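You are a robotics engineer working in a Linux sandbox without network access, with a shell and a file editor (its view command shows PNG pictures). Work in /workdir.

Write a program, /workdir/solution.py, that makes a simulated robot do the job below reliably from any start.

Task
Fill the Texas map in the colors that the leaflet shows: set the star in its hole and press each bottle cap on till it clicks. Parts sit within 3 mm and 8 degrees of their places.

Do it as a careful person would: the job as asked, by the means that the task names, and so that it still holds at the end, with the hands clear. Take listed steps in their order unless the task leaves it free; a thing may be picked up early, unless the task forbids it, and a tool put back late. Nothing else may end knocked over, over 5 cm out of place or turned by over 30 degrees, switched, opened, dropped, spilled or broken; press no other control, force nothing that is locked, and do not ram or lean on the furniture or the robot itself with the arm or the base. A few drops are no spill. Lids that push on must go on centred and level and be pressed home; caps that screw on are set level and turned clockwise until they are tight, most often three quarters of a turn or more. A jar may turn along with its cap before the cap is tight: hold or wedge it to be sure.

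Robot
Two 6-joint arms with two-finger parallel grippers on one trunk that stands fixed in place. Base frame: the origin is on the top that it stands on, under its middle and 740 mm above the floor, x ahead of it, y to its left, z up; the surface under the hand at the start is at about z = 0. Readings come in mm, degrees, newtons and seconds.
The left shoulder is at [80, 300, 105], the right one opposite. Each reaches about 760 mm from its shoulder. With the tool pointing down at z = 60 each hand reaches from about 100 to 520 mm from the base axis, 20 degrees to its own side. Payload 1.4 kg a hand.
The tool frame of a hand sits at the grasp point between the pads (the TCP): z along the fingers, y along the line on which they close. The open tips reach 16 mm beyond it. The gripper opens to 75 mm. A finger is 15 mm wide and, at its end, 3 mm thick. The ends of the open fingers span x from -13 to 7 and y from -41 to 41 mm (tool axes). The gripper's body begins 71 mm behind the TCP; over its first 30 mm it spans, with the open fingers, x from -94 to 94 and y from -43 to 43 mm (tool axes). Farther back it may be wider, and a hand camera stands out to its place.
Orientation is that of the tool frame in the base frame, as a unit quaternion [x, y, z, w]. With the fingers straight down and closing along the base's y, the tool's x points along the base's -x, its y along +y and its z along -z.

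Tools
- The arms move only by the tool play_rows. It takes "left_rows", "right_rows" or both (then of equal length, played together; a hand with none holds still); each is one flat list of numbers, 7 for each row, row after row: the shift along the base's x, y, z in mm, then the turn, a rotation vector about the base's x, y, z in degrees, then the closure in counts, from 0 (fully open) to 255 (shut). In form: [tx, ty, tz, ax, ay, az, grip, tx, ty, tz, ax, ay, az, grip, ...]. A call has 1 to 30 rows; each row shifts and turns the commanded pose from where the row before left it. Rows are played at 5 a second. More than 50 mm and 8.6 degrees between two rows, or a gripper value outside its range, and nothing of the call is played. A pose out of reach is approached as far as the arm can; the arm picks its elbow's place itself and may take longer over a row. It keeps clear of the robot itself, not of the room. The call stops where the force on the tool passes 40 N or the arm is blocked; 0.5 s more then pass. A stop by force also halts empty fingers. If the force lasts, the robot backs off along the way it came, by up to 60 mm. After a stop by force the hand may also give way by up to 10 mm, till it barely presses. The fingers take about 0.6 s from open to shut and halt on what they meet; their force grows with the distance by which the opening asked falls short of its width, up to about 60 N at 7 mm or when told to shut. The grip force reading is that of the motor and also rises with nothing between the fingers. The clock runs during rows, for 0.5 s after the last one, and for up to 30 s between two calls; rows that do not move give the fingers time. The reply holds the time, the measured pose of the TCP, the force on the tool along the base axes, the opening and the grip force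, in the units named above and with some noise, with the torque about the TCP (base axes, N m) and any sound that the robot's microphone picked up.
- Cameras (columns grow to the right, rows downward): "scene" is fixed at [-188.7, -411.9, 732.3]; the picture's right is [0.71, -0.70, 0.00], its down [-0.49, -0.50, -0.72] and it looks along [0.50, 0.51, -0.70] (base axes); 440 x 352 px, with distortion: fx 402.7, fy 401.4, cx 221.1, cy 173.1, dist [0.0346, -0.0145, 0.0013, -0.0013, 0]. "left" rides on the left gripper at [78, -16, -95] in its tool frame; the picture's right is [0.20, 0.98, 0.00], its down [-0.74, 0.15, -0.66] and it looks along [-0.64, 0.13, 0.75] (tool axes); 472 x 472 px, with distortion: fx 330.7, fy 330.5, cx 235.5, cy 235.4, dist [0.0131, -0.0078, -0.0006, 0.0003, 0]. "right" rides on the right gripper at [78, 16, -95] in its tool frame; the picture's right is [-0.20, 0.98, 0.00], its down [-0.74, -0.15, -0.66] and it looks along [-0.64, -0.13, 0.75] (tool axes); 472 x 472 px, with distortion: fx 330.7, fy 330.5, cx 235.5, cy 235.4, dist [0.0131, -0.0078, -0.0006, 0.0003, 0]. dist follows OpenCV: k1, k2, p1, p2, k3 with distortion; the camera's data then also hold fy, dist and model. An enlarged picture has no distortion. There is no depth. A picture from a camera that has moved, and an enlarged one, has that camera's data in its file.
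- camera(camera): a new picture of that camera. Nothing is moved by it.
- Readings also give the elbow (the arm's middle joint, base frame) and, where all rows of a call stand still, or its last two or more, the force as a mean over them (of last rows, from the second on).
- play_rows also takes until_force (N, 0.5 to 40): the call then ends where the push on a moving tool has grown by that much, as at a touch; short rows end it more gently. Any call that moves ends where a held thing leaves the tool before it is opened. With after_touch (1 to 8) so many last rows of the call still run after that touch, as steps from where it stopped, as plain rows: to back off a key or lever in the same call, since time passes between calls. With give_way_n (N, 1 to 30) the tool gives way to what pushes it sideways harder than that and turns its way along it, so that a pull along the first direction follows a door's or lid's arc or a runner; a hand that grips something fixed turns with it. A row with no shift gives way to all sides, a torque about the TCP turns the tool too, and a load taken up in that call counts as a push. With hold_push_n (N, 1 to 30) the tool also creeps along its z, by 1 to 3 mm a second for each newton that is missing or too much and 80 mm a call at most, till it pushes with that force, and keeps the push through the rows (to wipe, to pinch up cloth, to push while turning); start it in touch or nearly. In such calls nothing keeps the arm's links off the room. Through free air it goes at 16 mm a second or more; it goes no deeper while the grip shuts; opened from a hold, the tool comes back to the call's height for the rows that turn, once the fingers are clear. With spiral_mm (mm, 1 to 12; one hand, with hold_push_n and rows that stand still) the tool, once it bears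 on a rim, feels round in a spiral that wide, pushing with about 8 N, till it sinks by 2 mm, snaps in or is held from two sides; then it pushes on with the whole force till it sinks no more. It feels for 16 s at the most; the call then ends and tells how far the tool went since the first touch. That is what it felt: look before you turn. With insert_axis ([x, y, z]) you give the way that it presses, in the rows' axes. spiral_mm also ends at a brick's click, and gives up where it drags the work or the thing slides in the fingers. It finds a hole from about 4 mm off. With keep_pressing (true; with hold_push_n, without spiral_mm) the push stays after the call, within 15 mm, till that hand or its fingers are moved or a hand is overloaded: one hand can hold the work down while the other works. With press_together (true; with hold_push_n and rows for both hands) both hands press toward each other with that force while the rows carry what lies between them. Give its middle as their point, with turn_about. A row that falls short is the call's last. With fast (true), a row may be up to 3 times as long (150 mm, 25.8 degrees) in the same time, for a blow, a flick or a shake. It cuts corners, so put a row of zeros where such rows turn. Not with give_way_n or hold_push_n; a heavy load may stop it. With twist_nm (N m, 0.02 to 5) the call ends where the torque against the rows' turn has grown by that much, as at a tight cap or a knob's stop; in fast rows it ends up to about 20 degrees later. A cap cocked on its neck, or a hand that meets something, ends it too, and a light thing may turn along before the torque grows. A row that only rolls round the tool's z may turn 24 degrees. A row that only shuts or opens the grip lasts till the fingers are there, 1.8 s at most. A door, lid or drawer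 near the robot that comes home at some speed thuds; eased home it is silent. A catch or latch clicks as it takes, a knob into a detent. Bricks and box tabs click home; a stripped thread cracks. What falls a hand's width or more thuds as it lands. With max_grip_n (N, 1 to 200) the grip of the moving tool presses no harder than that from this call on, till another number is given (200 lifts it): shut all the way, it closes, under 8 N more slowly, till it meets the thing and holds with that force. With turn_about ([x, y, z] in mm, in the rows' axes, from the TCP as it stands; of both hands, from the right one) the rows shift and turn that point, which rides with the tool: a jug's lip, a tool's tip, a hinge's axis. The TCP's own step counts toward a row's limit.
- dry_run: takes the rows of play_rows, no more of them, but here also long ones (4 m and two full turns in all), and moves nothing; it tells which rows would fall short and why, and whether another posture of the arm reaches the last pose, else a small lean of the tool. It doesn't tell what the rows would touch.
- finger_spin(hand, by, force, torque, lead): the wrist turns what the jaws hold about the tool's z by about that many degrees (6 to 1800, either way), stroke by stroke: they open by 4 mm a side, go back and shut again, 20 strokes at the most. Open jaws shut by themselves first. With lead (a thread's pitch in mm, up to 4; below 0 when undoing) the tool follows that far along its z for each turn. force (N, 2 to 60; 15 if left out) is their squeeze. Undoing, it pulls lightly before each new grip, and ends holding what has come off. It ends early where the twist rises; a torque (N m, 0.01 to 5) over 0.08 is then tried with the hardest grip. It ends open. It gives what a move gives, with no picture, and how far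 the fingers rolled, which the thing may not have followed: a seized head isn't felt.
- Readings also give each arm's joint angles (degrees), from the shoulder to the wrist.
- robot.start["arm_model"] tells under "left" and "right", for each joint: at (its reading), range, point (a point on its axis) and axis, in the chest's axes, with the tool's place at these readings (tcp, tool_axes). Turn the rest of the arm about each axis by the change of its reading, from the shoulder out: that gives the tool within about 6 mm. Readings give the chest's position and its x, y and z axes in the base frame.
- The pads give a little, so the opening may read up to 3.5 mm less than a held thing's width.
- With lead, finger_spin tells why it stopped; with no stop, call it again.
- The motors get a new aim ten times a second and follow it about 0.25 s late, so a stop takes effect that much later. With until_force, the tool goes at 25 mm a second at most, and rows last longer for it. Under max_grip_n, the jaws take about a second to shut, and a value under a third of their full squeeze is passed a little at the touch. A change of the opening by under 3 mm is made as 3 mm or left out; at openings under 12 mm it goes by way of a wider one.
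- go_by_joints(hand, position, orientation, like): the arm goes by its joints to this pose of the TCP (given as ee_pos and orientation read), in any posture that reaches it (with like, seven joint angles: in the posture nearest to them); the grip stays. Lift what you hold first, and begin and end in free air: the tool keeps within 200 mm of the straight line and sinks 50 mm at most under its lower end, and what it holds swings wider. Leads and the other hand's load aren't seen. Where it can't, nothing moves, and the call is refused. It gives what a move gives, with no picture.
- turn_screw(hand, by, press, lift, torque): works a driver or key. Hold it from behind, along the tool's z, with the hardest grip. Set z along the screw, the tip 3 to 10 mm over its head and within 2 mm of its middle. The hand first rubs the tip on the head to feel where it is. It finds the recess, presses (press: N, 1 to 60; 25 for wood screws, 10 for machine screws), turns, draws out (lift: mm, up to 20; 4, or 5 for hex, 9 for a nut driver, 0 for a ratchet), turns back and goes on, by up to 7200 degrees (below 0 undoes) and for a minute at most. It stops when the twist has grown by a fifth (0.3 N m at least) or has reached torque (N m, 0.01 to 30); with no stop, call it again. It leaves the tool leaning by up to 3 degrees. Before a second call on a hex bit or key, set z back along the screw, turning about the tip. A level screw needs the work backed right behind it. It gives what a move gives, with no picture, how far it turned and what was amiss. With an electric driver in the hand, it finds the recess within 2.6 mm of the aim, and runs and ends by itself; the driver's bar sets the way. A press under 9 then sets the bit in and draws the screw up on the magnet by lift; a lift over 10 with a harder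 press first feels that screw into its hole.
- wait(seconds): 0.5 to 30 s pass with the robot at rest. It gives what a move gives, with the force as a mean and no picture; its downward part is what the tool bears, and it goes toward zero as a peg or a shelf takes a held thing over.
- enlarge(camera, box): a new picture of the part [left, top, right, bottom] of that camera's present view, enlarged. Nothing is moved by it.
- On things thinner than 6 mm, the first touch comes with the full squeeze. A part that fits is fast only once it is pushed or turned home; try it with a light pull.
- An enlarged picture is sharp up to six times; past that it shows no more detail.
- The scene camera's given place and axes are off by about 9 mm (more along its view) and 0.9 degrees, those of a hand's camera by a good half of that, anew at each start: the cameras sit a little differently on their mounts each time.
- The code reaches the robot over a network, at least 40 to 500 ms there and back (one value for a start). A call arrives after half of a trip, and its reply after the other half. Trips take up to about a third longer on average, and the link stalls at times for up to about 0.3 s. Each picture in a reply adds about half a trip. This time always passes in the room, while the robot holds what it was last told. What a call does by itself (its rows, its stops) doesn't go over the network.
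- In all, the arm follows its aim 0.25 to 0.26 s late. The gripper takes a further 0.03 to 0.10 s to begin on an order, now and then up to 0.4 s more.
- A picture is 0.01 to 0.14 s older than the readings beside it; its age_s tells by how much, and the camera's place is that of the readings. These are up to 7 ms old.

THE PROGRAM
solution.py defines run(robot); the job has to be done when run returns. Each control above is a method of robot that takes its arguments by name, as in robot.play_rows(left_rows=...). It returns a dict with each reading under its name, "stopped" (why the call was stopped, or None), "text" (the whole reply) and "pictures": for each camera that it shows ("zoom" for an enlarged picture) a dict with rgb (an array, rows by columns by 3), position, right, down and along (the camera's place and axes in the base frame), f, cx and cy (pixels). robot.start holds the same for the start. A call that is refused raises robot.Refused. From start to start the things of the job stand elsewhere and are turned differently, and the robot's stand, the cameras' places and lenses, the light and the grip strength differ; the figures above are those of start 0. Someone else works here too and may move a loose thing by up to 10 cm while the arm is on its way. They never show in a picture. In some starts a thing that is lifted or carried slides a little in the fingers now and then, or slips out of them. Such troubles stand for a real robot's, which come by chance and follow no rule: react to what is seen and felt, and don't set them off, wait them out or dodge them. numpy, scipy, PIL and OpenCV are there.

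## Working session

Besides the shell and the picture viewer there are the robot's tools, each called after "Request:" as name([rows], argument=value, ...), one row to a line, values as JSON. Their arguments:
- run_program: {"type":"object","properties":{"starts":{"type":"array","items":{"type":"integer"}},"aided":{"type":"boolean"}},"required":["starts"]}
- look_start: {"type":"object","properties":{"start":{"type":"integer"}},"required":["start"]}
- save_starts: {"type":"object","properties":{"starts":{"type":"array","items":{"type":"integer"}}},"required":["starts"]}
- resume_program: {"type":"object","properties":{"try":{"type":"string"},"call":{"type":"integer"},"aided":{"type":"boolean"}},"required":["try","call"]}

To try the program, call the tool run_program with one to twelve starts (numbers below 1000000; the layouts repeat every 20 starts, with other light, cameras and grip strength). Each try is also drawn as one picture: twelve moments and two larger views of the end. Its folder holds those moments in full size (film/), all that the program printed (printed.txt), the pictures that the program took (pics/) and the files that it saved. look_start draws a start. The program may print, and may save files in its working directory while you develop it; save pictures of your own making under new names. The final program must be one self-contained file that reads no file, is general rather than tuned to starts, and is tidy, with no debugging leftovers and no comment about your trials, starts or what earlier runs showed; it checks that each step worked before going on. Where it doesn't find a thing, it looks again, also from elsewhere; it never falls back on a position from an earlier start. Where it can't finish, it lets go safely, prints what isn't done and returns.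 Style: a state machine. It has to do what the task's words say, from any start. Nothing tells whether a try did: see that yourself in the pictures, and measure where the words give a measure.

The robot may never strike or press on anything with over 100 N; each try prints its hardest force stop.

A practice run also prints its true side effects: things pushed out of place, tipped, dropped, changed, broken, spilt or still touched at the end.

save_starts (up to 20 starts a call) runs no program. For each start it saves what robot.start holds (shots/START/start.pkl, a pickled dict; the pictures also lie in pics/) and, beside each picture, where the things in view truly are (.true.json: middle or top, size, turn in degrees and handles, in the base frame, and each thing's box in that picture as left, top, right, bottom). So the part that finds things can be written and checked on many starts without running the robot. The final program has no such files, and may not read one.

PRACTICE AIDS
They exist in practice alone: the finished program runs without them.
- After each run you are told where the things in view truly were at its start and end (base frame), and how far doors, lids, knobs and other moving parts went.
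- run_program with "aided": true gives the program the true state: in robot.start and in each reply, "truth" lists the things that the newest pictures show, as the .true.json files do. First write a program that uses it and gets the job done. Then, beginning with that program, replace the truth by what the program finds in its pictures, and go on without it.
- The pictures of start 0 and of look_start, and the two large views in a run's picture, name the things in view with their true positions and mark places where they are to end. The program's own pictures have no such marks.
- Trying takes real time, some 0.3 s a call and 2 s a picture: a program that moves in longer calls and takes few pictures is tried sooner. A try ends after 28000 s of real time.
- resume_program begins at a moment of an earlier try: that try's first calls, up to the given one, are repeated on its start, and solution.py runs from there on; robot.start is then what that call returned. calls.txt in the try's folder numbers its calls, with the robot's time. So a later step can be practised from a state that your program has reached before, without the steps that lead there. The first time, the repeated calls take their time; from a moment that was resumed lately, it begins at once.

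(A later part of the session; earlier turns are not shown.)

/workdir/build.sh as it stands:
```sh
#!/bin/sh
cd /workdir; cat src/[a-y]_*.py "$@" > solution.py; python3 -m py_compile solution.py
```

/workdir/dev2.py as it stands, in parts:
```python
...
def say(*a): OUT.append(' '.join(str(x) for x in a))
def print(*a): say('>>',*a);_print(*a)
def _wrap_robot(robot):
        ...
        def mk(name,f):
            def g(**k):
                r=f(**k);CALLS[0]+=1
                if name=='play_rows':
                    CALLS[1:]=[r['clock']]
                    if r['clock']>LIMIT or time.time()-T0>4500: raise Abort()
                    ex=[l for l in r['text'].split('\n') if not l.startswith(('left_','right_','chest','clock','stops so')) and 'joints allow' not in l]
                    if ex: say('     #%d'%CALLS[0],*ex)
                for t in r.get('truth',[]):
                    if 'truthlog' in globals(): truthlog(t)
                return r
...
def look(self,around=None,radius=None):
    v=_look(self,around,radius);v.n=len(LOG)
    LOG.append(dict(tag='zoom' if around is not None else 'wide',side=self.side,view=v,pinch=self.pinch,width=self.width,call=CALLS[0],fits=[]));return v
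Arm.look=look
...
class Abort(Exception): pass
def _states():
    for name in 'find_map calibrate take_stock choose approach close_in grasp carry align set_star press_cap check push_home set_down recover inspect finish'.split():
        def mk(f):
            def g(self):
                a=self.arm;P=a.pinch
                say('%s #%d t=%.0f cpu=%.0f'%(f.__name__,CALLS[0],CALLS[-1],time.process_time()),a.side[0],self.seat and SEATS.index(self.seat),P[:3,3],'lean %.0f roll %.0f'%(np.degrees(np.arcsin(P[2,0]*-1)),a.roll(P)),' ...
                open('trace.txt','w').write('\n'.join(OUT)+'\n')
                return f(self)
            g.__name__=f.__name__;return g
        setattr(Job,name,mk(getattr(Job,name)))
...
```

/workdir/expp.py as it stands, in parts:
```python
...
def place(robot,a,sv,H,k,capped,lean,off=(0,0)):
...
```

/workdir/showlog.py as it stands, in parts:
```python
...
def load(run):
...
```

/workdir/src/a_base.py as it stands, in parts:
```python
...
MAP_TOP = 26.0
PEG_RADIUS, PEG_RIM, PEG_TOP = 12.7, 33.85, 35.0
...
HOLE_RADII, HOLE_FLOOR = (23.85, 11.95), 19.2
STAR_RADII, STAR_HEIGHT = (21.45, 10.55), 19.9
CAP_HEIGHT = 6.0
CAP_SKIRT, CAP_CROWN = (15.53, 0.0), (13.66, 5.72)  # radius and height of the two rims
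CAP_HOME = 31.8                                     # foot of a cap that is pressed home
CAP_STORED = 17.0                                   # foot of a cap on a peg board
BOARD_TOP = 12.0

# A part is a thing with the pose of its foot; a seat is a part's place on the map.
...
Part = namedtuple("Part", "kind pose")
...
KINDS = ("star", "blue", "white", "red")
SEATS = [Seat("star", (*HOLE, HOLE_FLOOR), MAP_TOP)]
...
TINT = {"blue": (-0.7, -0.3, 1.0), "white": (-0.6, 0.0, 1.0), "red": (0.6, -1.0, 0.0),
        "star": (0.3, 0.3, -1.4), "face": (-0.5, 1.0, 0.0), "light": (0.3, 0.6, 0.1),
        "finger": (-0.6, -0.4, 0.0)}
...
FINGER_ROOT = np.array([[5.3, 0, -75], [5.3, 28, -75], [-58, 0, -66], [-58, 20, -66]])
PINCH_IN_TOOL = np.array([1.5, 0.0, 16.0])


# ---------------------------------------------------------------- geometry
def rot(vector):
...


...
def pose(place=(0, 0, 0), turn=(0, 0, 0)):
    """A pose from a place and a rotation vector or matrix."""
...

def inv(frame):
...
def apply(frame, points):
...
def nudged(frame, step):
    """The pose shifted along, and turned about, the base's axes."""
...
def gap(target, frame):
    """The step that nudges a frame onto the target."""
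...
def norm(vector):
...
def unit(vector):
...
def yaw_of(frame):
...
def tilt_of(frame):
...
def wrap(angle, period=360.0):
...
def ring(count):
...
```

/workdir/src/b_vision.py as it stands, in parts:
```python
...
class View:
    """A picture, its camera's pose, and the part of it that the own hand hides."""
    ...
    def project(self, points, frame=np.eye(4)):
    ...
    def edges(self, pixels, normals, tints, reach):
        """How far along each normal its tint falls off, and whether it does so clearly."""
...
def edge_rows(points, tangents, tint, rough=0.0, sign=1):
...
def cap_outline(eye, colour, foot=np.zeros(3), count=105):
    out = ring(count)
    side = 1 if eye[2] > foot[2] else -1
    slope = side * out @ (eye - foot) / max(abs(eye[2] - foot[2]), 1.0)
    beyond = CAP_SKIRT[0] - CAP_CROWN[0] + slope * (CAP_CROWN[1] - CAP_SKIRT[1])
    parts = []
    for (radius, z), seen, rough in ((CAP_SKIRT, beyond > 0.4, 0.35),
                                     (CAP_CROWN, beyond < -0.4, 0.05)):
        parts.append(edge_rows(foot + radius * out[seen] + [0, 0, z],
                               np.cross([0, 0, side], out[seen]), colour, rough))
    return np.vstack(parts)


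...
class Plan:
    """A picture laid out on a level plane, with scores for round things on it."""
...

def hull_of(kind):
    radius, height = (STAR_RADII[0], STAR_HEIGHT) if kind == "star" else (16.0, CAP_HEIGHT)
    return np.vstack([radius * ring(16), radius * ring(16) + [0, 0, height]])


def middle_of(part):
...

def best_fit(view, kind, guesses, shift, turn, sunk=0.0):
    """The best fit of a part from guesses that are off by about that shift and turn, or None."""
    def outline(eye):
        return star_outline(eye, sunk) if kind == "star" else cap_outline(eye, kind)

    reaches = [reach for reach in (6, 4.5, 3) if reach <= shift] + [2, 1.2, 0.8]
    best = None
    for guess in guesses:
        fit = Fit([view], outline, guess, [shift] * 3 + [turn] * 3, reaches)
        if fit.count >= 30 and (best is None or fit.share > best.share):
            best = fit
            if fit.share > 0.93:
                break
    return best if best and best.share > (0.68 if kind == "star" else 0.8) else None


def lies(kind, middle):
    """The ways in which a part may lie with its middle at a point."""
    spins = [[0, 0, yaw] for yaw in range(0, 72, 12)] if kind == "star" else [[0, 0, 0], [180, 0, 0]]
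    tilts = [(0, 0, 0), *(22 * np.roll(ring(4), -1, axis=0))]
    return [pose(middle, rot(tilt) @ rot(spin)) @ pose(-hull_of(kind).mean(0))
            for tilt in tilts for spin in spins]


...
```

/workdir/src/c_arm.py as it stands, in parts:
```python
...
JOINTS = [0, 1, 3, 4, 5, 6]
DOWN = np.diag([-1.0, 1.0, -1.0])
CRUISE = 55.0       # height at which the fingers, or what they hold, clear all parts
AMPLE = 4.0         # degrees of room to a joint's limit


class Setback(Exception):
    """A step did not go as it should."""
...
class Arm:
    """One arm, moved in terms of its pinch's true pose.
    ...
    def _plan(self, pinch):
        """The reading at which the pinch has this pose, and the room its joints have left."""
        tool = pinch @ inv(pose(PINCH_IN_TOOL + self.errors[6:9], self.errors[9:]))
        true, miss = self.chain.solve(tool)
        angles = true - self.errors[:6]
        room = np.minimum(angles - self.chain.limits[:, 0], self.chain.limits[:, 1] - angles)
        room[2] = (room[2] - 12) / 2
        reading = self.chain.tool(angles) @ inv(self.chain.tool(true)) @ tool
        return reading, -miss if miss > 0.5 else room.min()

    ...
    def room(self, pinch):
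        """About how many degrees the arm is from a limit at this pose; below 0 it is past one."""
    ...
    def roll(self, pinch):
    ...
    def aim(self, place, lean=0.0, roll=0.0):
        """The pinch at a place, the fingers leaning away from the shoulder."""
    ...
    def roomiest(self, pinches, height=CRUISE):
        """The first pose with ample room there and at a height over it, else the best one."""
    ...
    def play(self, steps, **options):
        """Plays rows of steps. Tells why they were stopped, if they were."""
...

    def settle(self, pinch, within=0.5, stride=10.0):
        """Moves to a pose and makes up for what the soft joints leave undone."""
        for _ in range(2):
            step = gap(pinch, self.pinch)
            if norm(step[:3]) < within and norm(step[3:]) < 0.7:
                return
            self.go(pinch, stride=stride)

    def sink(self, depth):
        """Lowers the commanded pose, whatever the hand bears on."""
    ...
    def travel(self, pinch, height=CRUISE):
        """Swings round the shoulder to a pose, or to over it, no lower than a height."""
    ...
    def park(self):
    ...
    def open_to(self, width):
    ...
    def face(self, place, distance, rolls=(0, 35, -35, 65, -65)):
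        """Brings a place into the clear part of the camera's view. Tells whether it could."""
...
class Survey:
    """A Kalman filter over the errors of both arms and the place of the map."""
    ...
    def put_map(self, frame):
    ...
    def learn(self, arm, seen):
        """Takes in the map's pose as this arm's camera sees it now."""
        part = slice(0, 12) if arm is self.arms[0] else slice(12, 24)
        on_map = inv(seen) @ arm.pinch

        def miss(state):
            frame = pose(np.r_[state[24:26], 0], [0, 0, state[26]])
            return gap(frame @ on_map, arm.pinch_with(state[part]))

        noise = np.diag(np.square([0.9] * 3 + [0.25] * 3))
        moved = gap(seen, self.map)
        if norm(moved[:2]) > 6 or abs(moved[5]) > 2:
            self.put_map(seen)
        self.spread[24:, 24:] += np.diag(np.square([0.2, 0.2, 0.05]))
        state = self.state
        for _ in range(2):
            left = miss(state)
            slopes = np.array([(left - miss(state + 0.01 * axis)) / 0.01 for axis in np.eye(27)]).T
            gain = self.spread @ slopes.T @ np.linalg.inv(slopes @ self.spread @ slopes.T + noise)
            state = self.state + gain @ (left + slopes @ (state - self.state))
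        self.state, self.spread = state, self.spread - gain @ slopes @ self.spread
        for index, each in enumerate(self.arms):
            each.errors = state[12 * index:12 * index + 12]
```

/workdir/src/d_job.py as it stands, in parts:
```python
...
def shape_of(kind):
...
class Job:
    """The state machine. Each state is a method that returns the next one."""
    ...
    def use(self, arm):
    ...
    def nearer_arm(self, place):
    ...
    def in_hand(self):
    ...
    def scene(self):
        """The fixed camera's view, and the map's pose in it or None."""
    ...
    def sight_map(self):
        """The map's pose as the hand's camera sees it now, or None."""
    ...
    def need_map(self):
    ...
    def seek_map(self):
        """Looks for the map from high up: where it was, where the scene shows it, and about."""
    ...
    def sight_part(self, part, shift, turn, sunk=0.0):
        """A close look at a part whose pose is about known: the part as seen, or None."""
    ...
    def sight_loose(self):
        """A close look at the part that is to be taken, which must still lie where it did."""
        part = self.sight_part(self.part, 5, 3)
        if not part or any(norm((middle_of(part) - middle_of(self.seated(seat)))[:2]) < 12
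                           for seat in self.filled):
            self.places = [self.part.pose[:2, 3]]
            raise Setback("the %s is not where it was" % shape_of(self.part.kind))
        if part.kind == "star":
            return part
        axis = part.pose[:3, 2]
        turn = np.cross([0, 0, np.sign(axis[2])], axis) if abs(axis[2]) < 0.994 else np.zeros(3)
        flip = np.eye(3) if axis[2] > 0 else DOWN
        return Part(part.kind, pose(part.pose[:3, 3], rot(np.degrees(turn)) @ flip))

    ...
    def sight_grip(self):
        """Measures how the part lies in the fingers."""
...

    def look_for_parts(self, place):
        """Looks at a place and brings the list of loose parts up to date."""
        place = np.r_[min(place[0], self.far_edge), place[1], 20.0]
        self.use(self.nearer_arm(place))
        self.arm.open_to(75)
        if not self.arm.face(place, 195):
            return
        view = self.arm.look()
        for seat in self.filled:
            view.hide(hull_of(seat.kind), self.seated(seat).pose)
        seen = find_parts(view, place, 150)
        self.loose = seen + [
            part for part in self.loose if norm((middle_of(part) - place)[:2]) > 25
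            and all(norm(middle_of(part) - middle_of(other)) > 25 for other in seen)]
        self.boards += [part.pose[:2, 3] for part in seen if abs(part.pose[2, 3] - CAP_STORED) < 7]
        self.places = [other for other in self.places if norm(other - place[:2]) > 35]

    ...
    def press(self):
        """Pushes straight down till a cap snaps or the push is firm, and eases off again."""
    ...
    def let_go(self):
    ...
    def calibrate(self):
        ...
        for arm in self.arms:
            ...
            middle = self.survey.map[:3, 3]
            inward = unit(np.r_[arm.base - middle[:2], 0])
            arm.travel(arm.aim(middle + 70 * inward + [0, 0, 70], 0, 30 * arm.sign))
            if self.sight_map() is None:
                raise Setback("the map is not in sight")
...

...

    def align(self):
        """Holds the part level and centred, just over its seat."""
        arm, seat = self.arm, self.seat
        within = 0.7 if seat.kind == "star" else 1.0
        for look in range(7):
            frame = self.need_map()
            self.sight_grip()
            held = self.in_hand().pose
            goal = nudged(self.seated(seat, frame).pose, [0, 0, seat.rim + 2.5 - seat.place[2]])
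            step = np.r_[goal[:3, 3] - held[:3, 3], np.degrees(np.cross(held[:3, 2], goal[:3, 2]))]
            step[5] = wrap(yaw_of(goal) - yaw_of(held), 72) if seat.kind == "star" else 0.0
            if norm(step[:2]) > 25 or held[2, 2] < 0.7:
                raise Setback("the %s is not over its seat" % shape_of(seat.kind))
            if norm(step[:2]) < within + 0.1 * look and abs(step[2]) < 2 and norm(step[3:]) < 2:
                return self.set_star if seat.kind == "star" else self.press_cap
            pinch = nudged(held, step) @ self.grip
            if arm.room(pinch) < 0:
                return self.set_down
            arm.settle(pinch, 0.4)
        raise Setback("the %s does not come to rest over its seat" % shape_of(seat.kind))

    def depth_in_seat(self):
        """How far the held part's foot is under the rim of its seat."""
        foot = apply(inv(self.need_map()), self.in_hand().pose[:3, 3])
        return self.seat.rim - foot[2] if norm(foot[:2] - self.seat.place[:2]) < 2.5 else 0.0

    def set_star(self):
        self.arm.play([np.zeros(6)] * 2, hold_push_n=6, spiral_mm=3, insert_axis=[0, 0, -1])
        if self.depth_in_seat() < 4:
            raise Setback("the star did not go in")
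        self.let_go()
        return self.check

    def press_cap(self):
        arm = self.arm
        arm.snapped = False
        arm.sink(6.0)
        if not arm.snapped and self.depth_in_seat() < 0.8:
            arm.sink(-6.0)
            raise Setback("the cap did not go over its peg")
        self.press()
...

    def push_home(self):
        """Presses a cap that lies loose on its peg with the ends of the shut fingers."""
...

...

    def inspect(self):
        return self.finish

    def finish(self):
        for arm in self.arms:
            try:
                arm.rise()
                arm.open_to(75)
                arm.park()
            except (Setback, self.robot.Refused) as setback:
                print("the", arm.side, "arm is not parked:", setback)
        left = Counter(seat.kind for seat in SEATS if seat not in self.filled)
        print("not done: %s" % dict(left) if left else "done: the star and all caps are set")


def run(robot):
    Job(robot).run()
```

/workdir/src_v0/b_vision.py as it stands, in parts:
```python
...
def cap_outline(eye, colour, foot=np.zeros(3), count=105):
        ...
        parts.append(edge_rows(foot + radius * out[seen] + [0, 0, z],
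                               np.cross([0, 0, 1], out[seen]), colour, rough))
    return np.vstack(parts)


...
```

```bash
cd /workdir; mkdir -p src_v1; cp src/*.py src_v1/; python3 - <<'EOF'
import re
def sub(f,a,b):
    s=open(f).read();assert s.count(a)==1,(f,a,s.count(a));open(f,'w').write(s.replace(a,b))
V='src/b_vision.py';A='src/c_arm.py';J='src/d_job.py'
sub(V,'''    out = ring(count)
    side = 1 if eye[2] > foot[2] else -1
    slope = side * out @ (eye - foot) / max(abs(eye[2] - foot[2]), 1.0)
''','''    out = ring(count)
    if eye[2] < foot[2]:
        return edge_rows(foot + CAP_SKIRT[0] * out, np.cross(out, [0, 0, 1]), colour, 0.35)
    slope = out @ (eye - foot) / max(eye[2] - foot[2], 1.0)
''')
sub(V,'np.cross([0, 0, side], out[seen])','np.cross([0, 0, 1], out[seen])')
sub(V,'''

def hull_of(kind):''','''
def hull_of(kind):''')
sub(V,'''def best_fit(view, kind, guesses, shift, turn, sunk=0.0):''','''def right_side(view, colour, frame):
    """Whether a cap's far edge suits the pose: it is smooth from above, toothed from below."""
    eye, scale = apply(inv(frame), view.camera[:3, 3]), view.scale(frame[:3, 3])
    if scale < 4:
        return True
    angles = np.arctan2(-eye[1], -eye[0]) + np.radians(np.arange(-52, 53, 2))
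    out = np.c_[np.cos(angles), np.sin(angles), np.zeros(len(angles))]
    radius, z = CAP_CROWN if eye[2] > 0 else CAP_SKIRT
    pixels, beyond = (view.project(r * out + [0, 0, z], frame) for r in (radius, radius + 1))
    tints = np.tile(TINT[colour], (len(out), 1))
    misses, clear = view.edges(pixels, unit(beyond - pixels), tints, 1.2 * scale)
    ripple = (misses - np.polyval(np.polyfit(angles, misses, 4), angles)) / scale
    teeth = 2 * abs(np.mean(ripple.clip(-0.6, 0.6) * np.exp(1j * CAP_TEETH * angles)))
    return (teeth > 0.18 and clear.mean() > 0.85) == (eye[2] < 0)


def best_fit(view, kind, guesses, shift, turn, sunk=0.0):''')
sub(V,'''        if fit.count >= 30 and (best is None or fit.share > best.share):
''','''        better = fit.count >= 30 and (best is None or fit.share > best.share)
        if better and (kind == "star" or right_side(view, kind, fit.pose)):
''')
sub(V,'''    spins = [[0, 0, yaw] for yaw in range(0, 72, 12)] if kind == "star" else [[0, 0, 0], [180, 0, 0]]
    tilts = [(0, 0, 0), *(22 * np.roll(ring(4), -1, axis=0))]
    return [pose(middle, rot(tilt) @ rot(spin)) @ pose(-hull_of(kind).mean(0))
            for tilt in tilts for spin in spins]
''','''    tilts = [rot(tilt) for tilt in ((0, 0, 0), *(22 * np.roll(ring(4), -1, axis=0)))]
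    if kind == "star":
        turns = [tilt @ rot([0, 0, yaw]) for tilt in tilts for yaw in range(0, 72, 12)]
    else:
        turns = tilts + [tilt @ DOWN for tilt in tilts]
    return [pose(middle, turn) @ pose(-hull_of(kind).mean(0)) for turn in turns]
''')
sub('src/a_base.py','CAP_HEIGHT = 6.0\n','CAP_HEIGHT, CAP_TEETH = 6.0, 21\n')
sub('src/a_base.py','BOARD_TOP = 12.0\n','')
sub('src/a_base.py','PINCH_IN_TOOL = np.array([1.5, 0.0, 16.0])\n','PINCH_IN_TOOL = np.array([1.5, 0.0, 16.0])\nDOWN = np.diag([-1.0, 1.0, -1.0])\n')
sub(A,'DOWN = np.diag([-1.0, 1.0, -1.0])\n','')
sub(A,'''        room[2] = (room[2] - 12) / 2
''','''        room[2] = (room[2] - 12) / 2    # a straight elbow cannot be steered
        room[3] /= 3.5                  # the wrist can meet its stop well before it reads so
''')
sub(A,'''        noise = np.diag(np.square([0.9] * 3 + [0.25] * 3))
        moved = gap(seen, self.map)
        if norm(moved[:2]) > 6 or abs(moved[5]) > 2:
            self.put_map(seen)
        self.spread[24:, 24:] += np.diag(np.square([0.2, 0.2, 0.05]))
        state = self.state
        for _ in range(2):
            left = miss(state)
            slopes = np.array([(left - miss(state + 0.01 * axis)) / 0.01 for axis in np.eye(27)]).T
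            gain = self.spread @ slopes.T @ np.linalg.inv(slopes @ self.spread @ slopes.T + noise)
            state = self.state + gain @ (left + slopes @ (state - self.state))
''','''        def linear(state):
            left = miss(state)
            slopes = np.array([(left - miss(state + 0.01 * axis)) / 0.01 for axis in np.eye(27)]).T
            noise = np.diag(np.square([0.9] * 3 + [0.25] * 3))
            return left, slopes, np.linalg.inv(slopes @ self.spread @ slopes.T + noise)

        self.spread[24:, 24:] += np.diag(np.square([0.2, 0.2, 0.05]))
        left, _, trust = linear(self.state)
        self.surprise = left @ trust @ left
        if left @ trust @ left > 50:
            self.put_map(seen)
        state = self.state
        for _ in range(2):
            left, slopes, trust = linear(state)
            gain = self.spread @ slopes.T @ trust
            state = self.state + gain @ (left + slopes @ (state - self.state))
''')
sub(A,'''        """Takes in the map's pose as this arm's camera sees it now."""''','''        """Takes in the map's pose as this arm sees it; too great a surprise means it was moved."""''')
sub(A,'''    def settle(self, pinch, within=0.5, stride=10.0):
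        """Moves to a pose and makes up for what the soft joints leave undone."""
        for _ in range(2):
            step = gap(pinch, self.pinch)
            if norm(step[:3]) < within and norm(step[3:]) < 0.7:
                return
            self.go(pinch, stride=stride)
''','''    def settle(self, pinch, within=0.5):
        """Moves to a pose and makes up for what the soft joints leave undone."""
        for _ in range(3):
            step = gap(pinch, self.pinch)
            if norm(step[:2]) < within and abs(step[2]) < 0.8 and norm(step[3:]) < 0.7:
                return
            self.go(pinch, stride=10.0)
            if self.load > TOUCH:
                raise Setback("something is in the way of the fingers")
''')
sub(A,'''AMPLE = 4.0         # degrees of room to a joint's limit
''','''AMPLE = 4.0         # degrees of room to a joint's limit
TOUCH = 9.0         # newtons of load that the joints' friction does not explain
''')
sub(J,'''            inward = unit(np.r_[arm.base - middle[:2], 0])
            arm.travel(arm.aim(middle + 70 * inward + [0, 0, 70], 0, 30 * arm.sign))
''','''            place = middle + 70 * unit(np.r_[arm.base - middle[:2], 0]) + [0, 0, 70]
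            arm.travel(arm.roomiest(arm.aim(place, lean, 30 * arm.sign) for lean in (0, 8, 16))[0])
''')
s=open(J).read()
a=s.index('    def align(self):');b=s.index('    def push_home(self):')
s=s[:a]+'''    def align(self):
        """Holds the part level and centred, just over its seat."""
        arm, seat = self.arm, self.seat
        within, askew = (0.6, 1.0) if seat.kind == "star" else (1.0, 2.0)
        for look in range(7):
            step = self.misfit() + [0, 0, seat.rim + 2.5 - seat.place[2], 0, 0, 0]
            if norm(step[:2]) > 25 or norm(step[3:5]) > 35:
                raise Setback("the %s is not over its seat" % shape_of(seat.kind))
            slack = 1 + 0.15 * look
            if (norm(step[:2]) < within * slack and abs(step[2]) < 2
                    and norm(step[3:5]) < 2 and abs(step[5]) < askew * slack):
                return self.enter
            pinch = nudged(self.in_hand().pose, step) @ self.grip
            if arm.room(pinch) < 0:
                return self.set_down
            arm.settle(pinch, within / 2)
        raise Setback("the %s does not come to rest over its seat" % shape_of(seat.kind))

    def enter(self):
        """Lowers the part past its seat's rim; where it catches there, slides it over lightly."""
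        arm, seat = self.arm, self.seat
        arm.snapped = False
        arm.sink(6.0)
        for _ in range(8):
            step = self.misfit()
            if norm(step[:2]) > 4:
                break
            if arm.snapped or seat.place[2] - step[2] < seat.rim - 1.1:
                return self.set_star if seat.kind == "star" else self.press_cap
            arm.play([[*step[:2], -1.0 * (arm.load < 5), 0, 0, step[5]], np.zeros(6)])
        raise Setback("the %s does not enter its seat" % shape_of(seat.kind))

    def set_star(self):
        for _ in range(4):
            height = -self.misfit()[2]
            if height < 1.5:
                self.let_go()
                return self.check
            self.arm.sink(height)
        raise Setback("the star sticks in its hole")

    def press_cap(self):
        self.press()
        self.let_go()
        return self.check

    def check(self):
        """Sees whether the part that was let go sits in its seat."""
        seat = self.seat
        self.part = self.sight_seated(seat)
        if seat.kind != "star" and not self.arm.snapped:
            return self.push_home
        self.filled.add(seat)
        print("set:", seat.kind, "%d of %d" % (len(self.filled), len(SEATS)))
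        return self.choose

'''+s[b:]
open(J,'w').write(s)
sub(J,'''    def look_for_parts(self, place):''','''    def misfit(self):
        """The step that would take the held part home to its seat, from two fresh pictures."""
        goal = self.seated(self.seat, self.need_map()).pose
        self.sight_grip()
        held = self.in_hand().pose
        step = np.r_[goal[:3, 3] - held[:3, 3], np.degrees(np.cross(held[:3, 2], goal[:3, 2]))]
        step[5] = wrap(yaw_of(goal) - yaw_of(held), 72) if self.seat.kind == "star" else 0.0
        return step

    def sight_seated(self, seat):
        """A close look at the part in a seat, which must sit level and centred in it."""
        frame = self.sight_map()
        if frame is None:
            self.seek_map()
            self.arm.face(middle_of(self.seated(seat)), 175)
            frame = self.need_map()
        seated = self.seated(seat, frame)
        part = self.sight_part(seated, 2, 4, MAP_TOP + 1.5 - HOLE_FLOOR)
        if not part or norm(middle_of(part) - middle_of(seated)) > 3 or tilt_of(part.pose) > 6:
            self.filled.discard(seat)
            self.lose_track(seated.pose, "the %s does not sit in its seat" % shape_of(seat.kind))
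        return part

    def lose_track(self, frame, why):
        """Gives up what is known of the loose parts; the search will begin at the frame."""
        self.loose, self.places = [], [frame[:2, 3]]
        raise Setback(why)

    def look_for_parts(self, place):''')
sub(J,'''            self.places = [self.part.pose[:2, 3]]
            raise Setback("the %s is not where it was" % shape_of(self.part.kind))
''','''            self.lose_track(self.part.pose, "the %s is not where it was" % shape_of(self.part.kind))
''')
sub(J,'''    def inspect(self):
        return self.finish
''','''    def inspect(self):
        """With the hands clear, sees that each part still sits; doubts get a close look."""
        for arm in self.arms:
            arm.park()
        view, frame = self.scene()
        frame = self.survey.map if frame is None else frame
        plan = Plan(view, frame[2, 3] + PEG_TOP + 2, frame[:2, 3], 200)
        spots = {kind: plan.spots(kind) for kind in KINDS}
        for seat in [seat for seat in SEATS if seat in self.filled]:
            if all(norm(spot - self.seated(seat, frame).pose[:2, 3]) > 8 for spot in spots[seat.kind]):
                self.seat, place = seat, middle_of(self.seated(seat))
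                self.use(self.nearer_arm(place))
                self.arm.open_to(75)
                self.arm.face(place, 175)
                self.sight_seated(seat)
        return self.finish
''')
sub('dev2.py',"align set_star","align enter set_star")
sub('dev2.py',"pinch=self.pinch,width","pinch=self.pinch,angles=self.angles,reading=self.reading,width")
s=open('dev2.py').read()
s+='''_learn=Survey.learn
def learn(self,arm,seen):
    _learn(self,arm,seen)
    if self.surprise>12: say('       surprise %.0f'%self.surprise,self.state[24:])
Survey.learn=learn
_go=Arm.go
def go(self,*p,**k):
    _go(self,*p,**k);g=gap(p[-1],self.pinch)
    if norm(g[:3])>8 or norm(g[3:])>2.5: say('       RESIDUAL #%d'%CALLS[0],g,self.angles)
Arm.go=go
_mis=Job.misfit
def misfit(self):
    s=_mis(self);say('       misfit',s);return s
Job.misfit=misfit
'''
open('dev2.py','w').write(s)
EOF
./build.sh dev2.py; cat > t19.py <<'EOF'
from showlog import *
from PIL import Image
P='runs/014_start2/pics/'
for n in (1725,1729,1733,1735,1752,1755,1759,1767,1771,1774,1786,1789,1793,1830,1833):
    j=json.load(open(P+f'{n}_zoom.json'));j['rgb']=np.array(Image.open(P+f'{n}_zoom.png').convert('RGB'))
    v=View(j);c=v.camera
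    b=(v.image[...,2]-v.image[...,0])>15
    nn,lab,st,cen=cv2.connectedComponentsWithStats(b.astype('u1'));k=1+st[1:,4].argmax()
    d=31*v.focal[0]/st[k,2];p=apply(c,np.r_[(cen[k]-v.centre)/v.focal*d,d])
    f=best_fit(v,'blue',lies('blue',p),6,10)
    print(n,'%.1f'%v.scale(p),'none' if not f else '%.2f tilt %.0f'%(f.share,tilt_of(f.pose)),f and f.pose[:3,3])
for run,idx in (('015_start3',(97,98,99)),('015_start13',(116,117,118,108,96))):
    L=load(run)
    for i in idx:
        l=L[i];kind,Pp,s=l['fits'][-1];f=best_fit(l['v'],kind,[Pp]+lies(kind,middle_of(Part(kind,Pp))),6,10)
        print(run,i,'%.1f'%l['v'].scale(Pp[:3,3]),'none' if not f else '%.2f tilt %.0f'%(f.share,tilt_of(f.pose)),f and f.pose[:3,3])
EOF
python3 t19.py
```

```text
1725 9.2 1.00 tilt 176 [190.15  46.04  13.85]
1729 9.2 1.00 tilt 176 [188.16  48.8   12.55]
1733 9.3 1.00 tilt 176 [188.27  49.89  12.63]
1735 9.0 0.98 tilt 170 [189.28  47.15   7.88]
1752 9.2 1.00 tilt 176 [191.8   46.28  13.65]
1755 9.2 1.00 tilt 176 [191.19  49.41  12.47]
1759 9.3 1.00 tilt 176 [189.54  50.06  12.58]
1767 9.0 1.00 tilt 22 [421.31 -17.53  47.23]
1771 9.3 1.00 tilt 157 [418.   -16.01  46.91]
1774 9.2 1.00 tilt 157 [418.51 -14.4   45.92]
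1786 9.2 1.00 tilt 2 [267.27 274.5   21.87]
1789 9.1 0.99 tilt 3 [265.36 276.1   21.38]
1793 9.1 1.00 tilt 4 [264.47 275.9   21.47]
1830 9.2 1.00 tilt 4 [467.34  27.87  39.16]
1833 9.3 1.00 tilt 4 [317.71 220.02  21.1 ]
015_start3 97 9.5 0.99 tilt 1 [ 181.46 -259.62   18.08]
015_start3 98 9.3 1.00 tilt 1 [ 181.47 -259.84   17.88]
015_start3 99 9.3 0.99 tilt 1 [ 181.48 -260.01   18.1 ]
015_start13 116 8.2 1.00 tilt 1 [ 317.35 -302.49   15.5 ]
015_start13 117 9.2 0.98 tilt 6 [ 316.7  -303.01   14.58]
015_start13 118 9.8 0.99 tilt 1 [ 316.93 -301.92   15.75]
015_start13 108 8.9 0.84 tilt 1 [284.13 -36.69  56.74]
015_start13 96 8.9 0.86 tilt 2 [167.69  -4.52  57.3 ]
```

```bash
cd /workdir; sed -i 's/    if scale < 4:/    if scale < 4 or norm(eye[:2]) < 0.4 * abs(eye[2]):/' src/b_vision.py; sed -i 's/time.time()-T0>4500/time.time()-T0>7000/' dev2.py; ./build.sh dev2.py
```

```text
(no output)
```

Request:
run_program(starts=[0,1,3,4,5,7,8,9], aided=true)

```text
start 0: the simulator could not run this start; take another

start 1: the program ran to its end; ended at 528 s after 376 calls; force stops 3, the hardest at 61 N; side effects: none; picture: runs/020_start1/film.png
truly, at the start (base frame, mm): texas map board middle [345.0, -42.0, 17.0], turned -90.0 degrees; lone star middle [412.0, -251.0, 19.0], turned 138.0 degrees; red crown cap middle [277.0, 293.0, 20.0], turned -91.0 degrees; blue crown cap middle [276.0, 241.0, 20.0], turned -91.0 degrees; blue crown cap middle [329.0, 292.0, 20.0], turned -91.0 degrees; white crown cap middle [328.0, 240.0, 20.0], turned -91.0 degrees; red crown cap middle [380.0, 239.0, 20.0], turned -91.0 degrees; white crown cap middle [270.0, -251.0, 20.0], turned -90.0 degrees; blue crown cap middle [270.0, -303.0,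 20.0], turned -90.0 degrees; red crown cap middle [270.0, -355.0, 20.0], turned -90.0 degrees; blue crown cap middle [322.0, -303.0, 20.0], turned -90.0 degrees; white crown cap middle [322.0, -355.0, 20.0], turned -90.0 degrees; green crown cap middle [381.0, 291.0, 20.0], turned -91.0 degrees; green crown cap middle [322.0, -251.0, 20.0], turned -90.0 degrees; right peg board middle [322.0, -303.0, 10.0], turned -90.0 degrees; left peg board middle [328.0, 240.0, 10.0], turned -91.0 degrees
truly, at the end (base frame, mm): texas map board middle [119.0, -108.0, 17.0], turned -73.0 degrees; lone star middle [120.0, 63.0, 10.0], turned -155.0 degrees; red crown cap middle [277.0, 293.0, 20.0], turned -91.0 degrees; blue crown cap middle [129.0, -64.0, 34.0], turned -105.0 degrees; blue crown cap middle [85.0, -16.0, 34.0], turned -117.0 degrees; blue crown cap middle [84.0, -66.0, 34.0], turned -105.0 degrees; white crown cap middle [270.0, -251.0, 20.0], turned -90.0 degrees; blue crown cap middle [121.0, -113.0, 29.0], turned -16.0 degrees; red crown cap middle [270.0, -355.0, 20.0], turned -90.0 degrees; blue crown cap middle [322.0, -303.0, 20.0], turned -90.0 degrees; white crown cap middle [322.0, -355.0, 20.0], turned -90.0 degrees; right peg board middle [322.0, -303.0, 10.0], turned -90.0 degrees; green crown cap middle [322.0, -251.0, 20.0], turned -90.0 degrees; left peg board middle [328.0, 240.0, 10.0], turned -91.0 degrees
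setback in carry: stopped in row 6 (right hand): the held thing left the tool; the commanded pose is now the measured one
setback in set_star: no star is seen in the fingers
setback in enter: the star does not enter its seat
setback in enter: the star does not enter its seat
set: blue 1 of 13
set: blue 2 of 13
set: blue 3 of 13
setback in check: the map is not where it was
setback in carry: stopped in row 4 (right hand): the held thing left the tool; the commanded pose is now the measured one
setback in align: the map is not where it was
setback in set_down: stopped in row 6 (right hand): the force on the tool passed its limit at 55 N (the readings are from after the stop); the commanded pose is now the measured one
setback in set_down: stopped in row 6 (right hand): the force on the tool passed its limit at 61 N (the readings are from after the stop); the commanded pose is now the measured one
setback in set_down: stopped in row 6 (right hand): the force on the tool passed its limit at 59 N (the readings are from after the stop); the commanded pose is now the measured one
not done: {'star': 1, 'blue': 2, 'white': 4, 'red': 3}

start 3: the simulator could not run this start; take another

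start 4: the program ran to its end; ended at 772 s after 602 calls; force stops 0; side effects: none; picture: runs/020_start4/film.png
truly, at the start (base frame, mm): texas map board middle [364.0, 2.0, 17.0], turned -88.0 degrees; lone star middle [402.0, -264.0, 22.0], turned 128.0 degrees; red crown cap middle [275.0, 339.0, 20.0], turned -93.0 degrees; blue crown cap middle [273.0, 287.0, 20.0], turned -93.0 degrees; white crown cap middle [270.0, 235.0, 20.0], turned -93.0 degrees; blue crown cap middle [327.0, 337.0, 20.0], turned -93.0 degrees; white crown cap middle [324.0, 285.0, 20.0], turned -93.0 degrees; blue crown cap middle [322.0, 233.0, 20.0], turned -93.0 degrees; red crown cap middle [376.0, 282.0, 20.0], turned -93.0 degrees; white crown cap middle [273.0, -212.0, 20.0], turned -84.0 degrees; blue crown cap middle [278.0, -263.0, 20.0], turned -84.0 degrees; red crown cap middle [283.0, -315.0, 20.0], turned -84.0 degrees; blue crown cap middle [330.0, -258.0, 20.0], turned -84.0 degrees; white crown cap middle [335.0, -310.0, 20.0], turned -84.0 degrees; green crown cap middle [379.0, 334.0, 20.0], turned -93.0 degrees; left peg board middle [324.0, 285.0, 10.0], turned -93.0 degrees
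truly, at the end (base frame, mm): texas map board middle [362.0, 3.0, 17.0], turned -88.0 degrees; lone star middle [356.0, -23.0, 29.0], turned -159.0 degrees; red crown cap middle [294.0, -34.0, 34.0], turned -155.0 degrees; blue crown cap middle [477.0, 44.0, 34.0], turned -106.0 degrees; white crown cap middle [416.0, -8.0, 34.0], turned -120.0 degrees; blue crown cap middle [352.0, 101.0, 34.0], turned -144.0 degrees; white crown cap middle [414.0, -56.0, 34.0], turned -141.0 degrees; blue crown cap middle [429.0, 42.0, 34.0], turned -120.0 degrees; red crown cap middle [249.0, -49.0, 34.0], turned -154.0 degrees; white crown cap middle [416.0, -104.0, 34.0], turned -75.0 degrees; blue crown cap middle [383.0, 43.0, 34.0], turned -49.0 degrees; red crown cap middle [330.0, -77.0, 34.0], turned -40.0 degrees; blue crown cap middle [338.0, 53.0, 34.0], turned -36.0 degrees; white crown cap middle [368.0, -117.0, 34.0], turned -52.0 degrees; green crown cap middle [379.0, 334.0, 20.0], turned -93.0 degrees; left peg board middle [324.0, 285.0, 10.0], turned -93.0 degrees
setback in take_stock: stopped in row 5 (right hand): the arm was blocked (forearm on something outside); the commanded pose is now the measured one
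setback in take_stock: stopped in row 2 (right hand): the arm was blocked; the commanded pose is now the measured one
setback in enter: the star does not enter its seat
set: star 1 of 13
set: blue 2 of 13
set: blue 3 of 13
setback in check: the map is not where it was
setback in check: the map is not where it was
setback in check: the cap does not sit in its seat
set: blue 4 of 13
set: blue 5 of 13
set: blue 6 of 13
set: white 7 of 13
set: white 8 of 13
set: white 9 of 13
set: white 10 of 13
set: red 11 of 13
set: red 12 of 13
set: red 13 of 13
done: the star and all caps are set

start 5: the simulator could not run this start; take another

start 7: the program ran to its end; ended at 506 s after 450 calls; force stops 0; side effects: none; picture: runs/020_start7/film.png
truly, at the start (base frame, mm): texas map board middle [344.0, 7.0, 17.0], turned -93.0 degrees; lone star middle [382.0, -219.0, 22.0], turned 158.0 degrees; red crown cap middle [270.0, 335.0, 20.0], turned -90.0 degrees; blue crown cap middle [270.0, 283.0, 20.0], turned -90.0 degrees; blue crown cap middle [322.0, 335.0, 20.0], turned -90.0 degrees; white crown cap middle [322.0, 283.0, 20.0], turned -90.0 degrees; blue crown cap middle [322.0, 231.0, 20.0], turned -90.0 degrees; red crown cap middle [374.0, 283.0, 20.0], turned -90.0 degrees; white crown cap middle [274.0, -202.0, 20.0], turned -92.0 degrees; blue crown cap middle [272.0, -254.0, 20.0], turned -92.0 degrees; red crown cap middle [271.0, -306.0, 20.0], turned -92.0 degrees; blue crown cap middle [324.0, -256.0, 20.0], turned -92.0 degrees; white crown cap middle [323.0, -308.0, 20.0], turned -92.0 degrees; green crown cap middle [374.0, 335.0, 20.0], turned -90.0 degrees; left peg board middle [322.0, 283.0, 10.0], turned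 -90.0 degrees; right peg board middle [324.0, -256.0, 10.0], turned -92.0 degrees
truly, at the end (base frame, mm): texas map board middle [344.0, 7.0, 17.0], turned -93.0 degrees; lone star middle [335.0, -17.0, 29.0], turned -165.0 degrees; red crown cap middle [272.0, -24.0, 34.0], turned -158.0 degrees; blue crown cap middle [461.0, 37.0, 34.0], turned -124.0 degrees; white crown cap middle [390.0, -57.0, 34.0], turned -110.0 degrees; blue crown cap middle [342.0, 105.0, 34.0], turned -133.0 degrees; white crown cap middle [396.0, -9.0, 34.0], turned -135.0 degrees; blue crown cap middle [413.0, 39.0, 34.0], turned -112.0 degrees; red crown cap middle [226.0, -35.0, 34.0], turned -158.0 degrees; white crown cap middle [387.0, -105.0, 34.0], turned -89.0 degrees; blue crown cap middle [368.0, 45.0, 34.0], turned -51.0 degrees; red crown cap middle [304.0, -70.0, 34.0], turned -51.0 degrees; blue crown cap middle [324.0, 58.0, 34.0], turned -52.0 degrees; white crown cap middle [338.0, -114.0, 34.0], turned -51.0 degrees; green crown cap middle [374.0, 335.0, 20.0], turned -90.0 degrees; left peg board middle [322.0, 283.0, 10.0], turned -90.0 degrees
set: star 1 of 13
set: blue 2 of 13
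set: blue 3 of 13
set: blue 4 of 13
set: blue 5 of 13
set: blue 6 of 13
set: white 7 of 13
set: white 8 of 13
set: white 9 of 13
set: white 10 of 13
set: red 11 of 13
set: red 12 of 13
set: red 13 of 13
done: the star and all caps are set

start 8: the program ran to its end; ended at 685 s after 422 calls; force stops 0; side effects: none; picture: runs/020_start8/film.png
truly, at the start (base frame, mm): texas map board middle [305.0, -23.0, 17.0], turned -94.0 degrees; lone star middle [338.0, -379.0, 22.0], turned -160.0 degrees; red crown cap middle [220.0, 285.0, 20.0], turned -90.0 degrees; blue crown cap middle [220.0, 233.0, 20.0], turned -90.0 degrees; white crown cap middle [220.0, 181.0, 20.0], turned -90.0 degrees; blue crown cap middle [272.0, 285.0, 20.0], turned -90.0 degrees; white crown cap middle [272.0, 233.0, 20.0], turned -90.0 degrees; blue crown cap middle [272.0, 181.0, 20.0], turned -90.0 degrees; red crown cap middle [324.0, 233.0, 20.0], turned -90.0 degrees; white crown cap middle [220.0, -251.0, 20.0], turned -90.0 degrees; blue crown cap middle [220.0, -303.0, 20.0], turned -90.0 degrees; red crown cap middle [220.0, -355.0, 20.0], turned -90.0 degrees; blue crown cap middle [272.0, -303.0, 20.0], turned -90.0 degrees; white crown cap middle [272.0, -355.0, 20.0], turned -90.0 degrees; green crown cap middle [324.0, 285.0, 20.0], turned -90.0 degrees; green crown cap middle [272.0, -251.0, 20.0], turned -90.0 degrees
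truly, at the end (base frame, mm): texas map board middle [305.0, -23.0, 17.0], turned -94.0 degrees; lone star middle [298.0, -47.0, 29.0], turned -94.0 degrees; red crown cap middle [233.0, -53.0, 34.0], turned -171.0 degrees; blue crown cap middle [423.0, 4.0, 34.0], turned -123.0 degrees; white crown cap middle [357.0, -41.0, 34.0], turned -102.0 degrees; blue crown cap middle [305.0, 75.0, 34.0], turned -135.0 degrees; white crown cap middle [350.0, -89.0, 34.0], turned -135.0 degrees; blue crown cap middle [287.0, 28.0, 34.0], turned -110.0 degrees; red crown cap middle [186.0, -63.0, 34.0], turned -147.0 degrees; white crown cap middle [346.0, -136.0, 34.0], turned -63.0 degrees; blue crown cap middle [376.0, 7.0, 34.0], turned -26.0 degrees; red crown cap middle [264.0, -99.0, 34.0], turned -15.0 degrees; blue crown cap middle [330.0, 14.0, 34.0], turned -39.0 degrees; white crown cap middle [297.0, -144.0, 34.0], turned -40.0 degrees; right peg board middle [272.0, -303.0, 10.0], turned -90.0 degrees; green crown cap middle [324.0, 285.0, 20.0], turned -90.0 degrees
set: star 1 of 13
set: blue 2 of 13
set: blue 3 of 13
set: blue 4 of 13
set: blue 5 of 13
set: blue 6 of 13
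set: white 7 of 13
set: white 8 of 13
set: white 9 of 13
set: white 10 of 13
set: red 11 of 13
set: red 12 of 13
set: red 13 of 13
done: the star and all caps are set

start 9: the program ran to its end; ended at 710 s after 443 calls; force stops 0; side effects: none; picture: runs/020_start9/film.png
truly, at the start (base frame, mm): texas map board middle [345.0, 13.0, 17.0], turned -90.0 degrees; lone star middle [383.0, -196.0, 22.0], turned 12.0 degrees; red crown cap middle [279.0, 337.0, 20.0], turned -99.0 degrees; blue crown cap middle [271.0, 286.0, 20.0], turned -99.0 degrees; white crown cap middle [263.0, 234.0, 20.0], turned -99.0 degrees; blue crown cap middle [330.0, 329.0, 20.0], turned -99.0 degrees; white crown cap middle [323.0, 278.0, 20.0], turned -99.0 degrees; blue crown cap middle [315.0, 226.0, 20.0], turned -99.0 degrees; red crown cap middle [374.0, 270.0, 20.0], turned -99.0 degrees; white crown cap middle [270.0, -201.0, 20.0], turned -90.0 degrees; blue crown cap middle [270.0, -253.0, 20.0], turned -90.0 degrees; red crown cap middle [270.0, -305.0, 20.0], turned -90.0 degrees; blue crown cap middle [322.0, -253.0, 20.0], turned -90.0 degrees; white crown cap middle [322.0, -305.0, 20.0], turned -90.0 degrees; green crown cap middle [382.0, 321.0, 20.0], turned -99.0 degrees; left peg board middle [323.0, 278.0, 10.0], turned -99.0 degrees
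truly, at the end (base frame, mm): texas map board middle [345.0, 13.0, 17.0], turned -90.0 degrees; lone star middle [336.0, -9.0, 29.0], turned 54.0 degrees; red crown cap middle [275.0, -22.0, 34.0], turned -168.0 degrees; blue crown cap middle [461.0, 49.0, 34.0], turned -128.0 degrees; white crown cap middle [398.0, -1.0, 34.0], turned -119.0 degrees; blue crown cap middle [338.0, 111.0, 34.0], turned -130.0 degrees; white crown cap middle [394.0, -49.0, 34.0], turned -140.0 degrees; blue crown cap middle [413.0, 49.0, 34.0], turned -118.0 degrees; red crown cap middle [229.0, -35.0, 34.0], turned -155.0 degrees; white crown cap middle [394.0, -96.0, 34.0], turned -86.0 degrees; blue crown cap middle [367.0, 52.0, 34.0], turned 46.0 degrees; red crown cap middle [309.0, -66.0, 34.0], turned -48.0 degrees; blue crown cap middle [322.0, 63.0, 34.0], turned -49.0 degrees; white crown cap middle [346.0, -108.0, 34.0], turned -60.0 degrees; green crown cap middle [382.0, 321.0, 20.0], turned -99.0 degrees; left peg board middle [323.0, 278.0, 10.0], turned -99.0 degrees
set: star 1 of 13
set: blue 2 of 13
set: blue 3 of 13
set: blue 4 of 13
set: blue 5 of 13
set: blue 6 of 13
set: white 7 of 13
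set: white 8 of 13
set: white 9 of 13
set: white 10 of 13
set: red 11 of 13
set: red 12 of 13
set: red 13 of 13
done: the star and all caps are set
```

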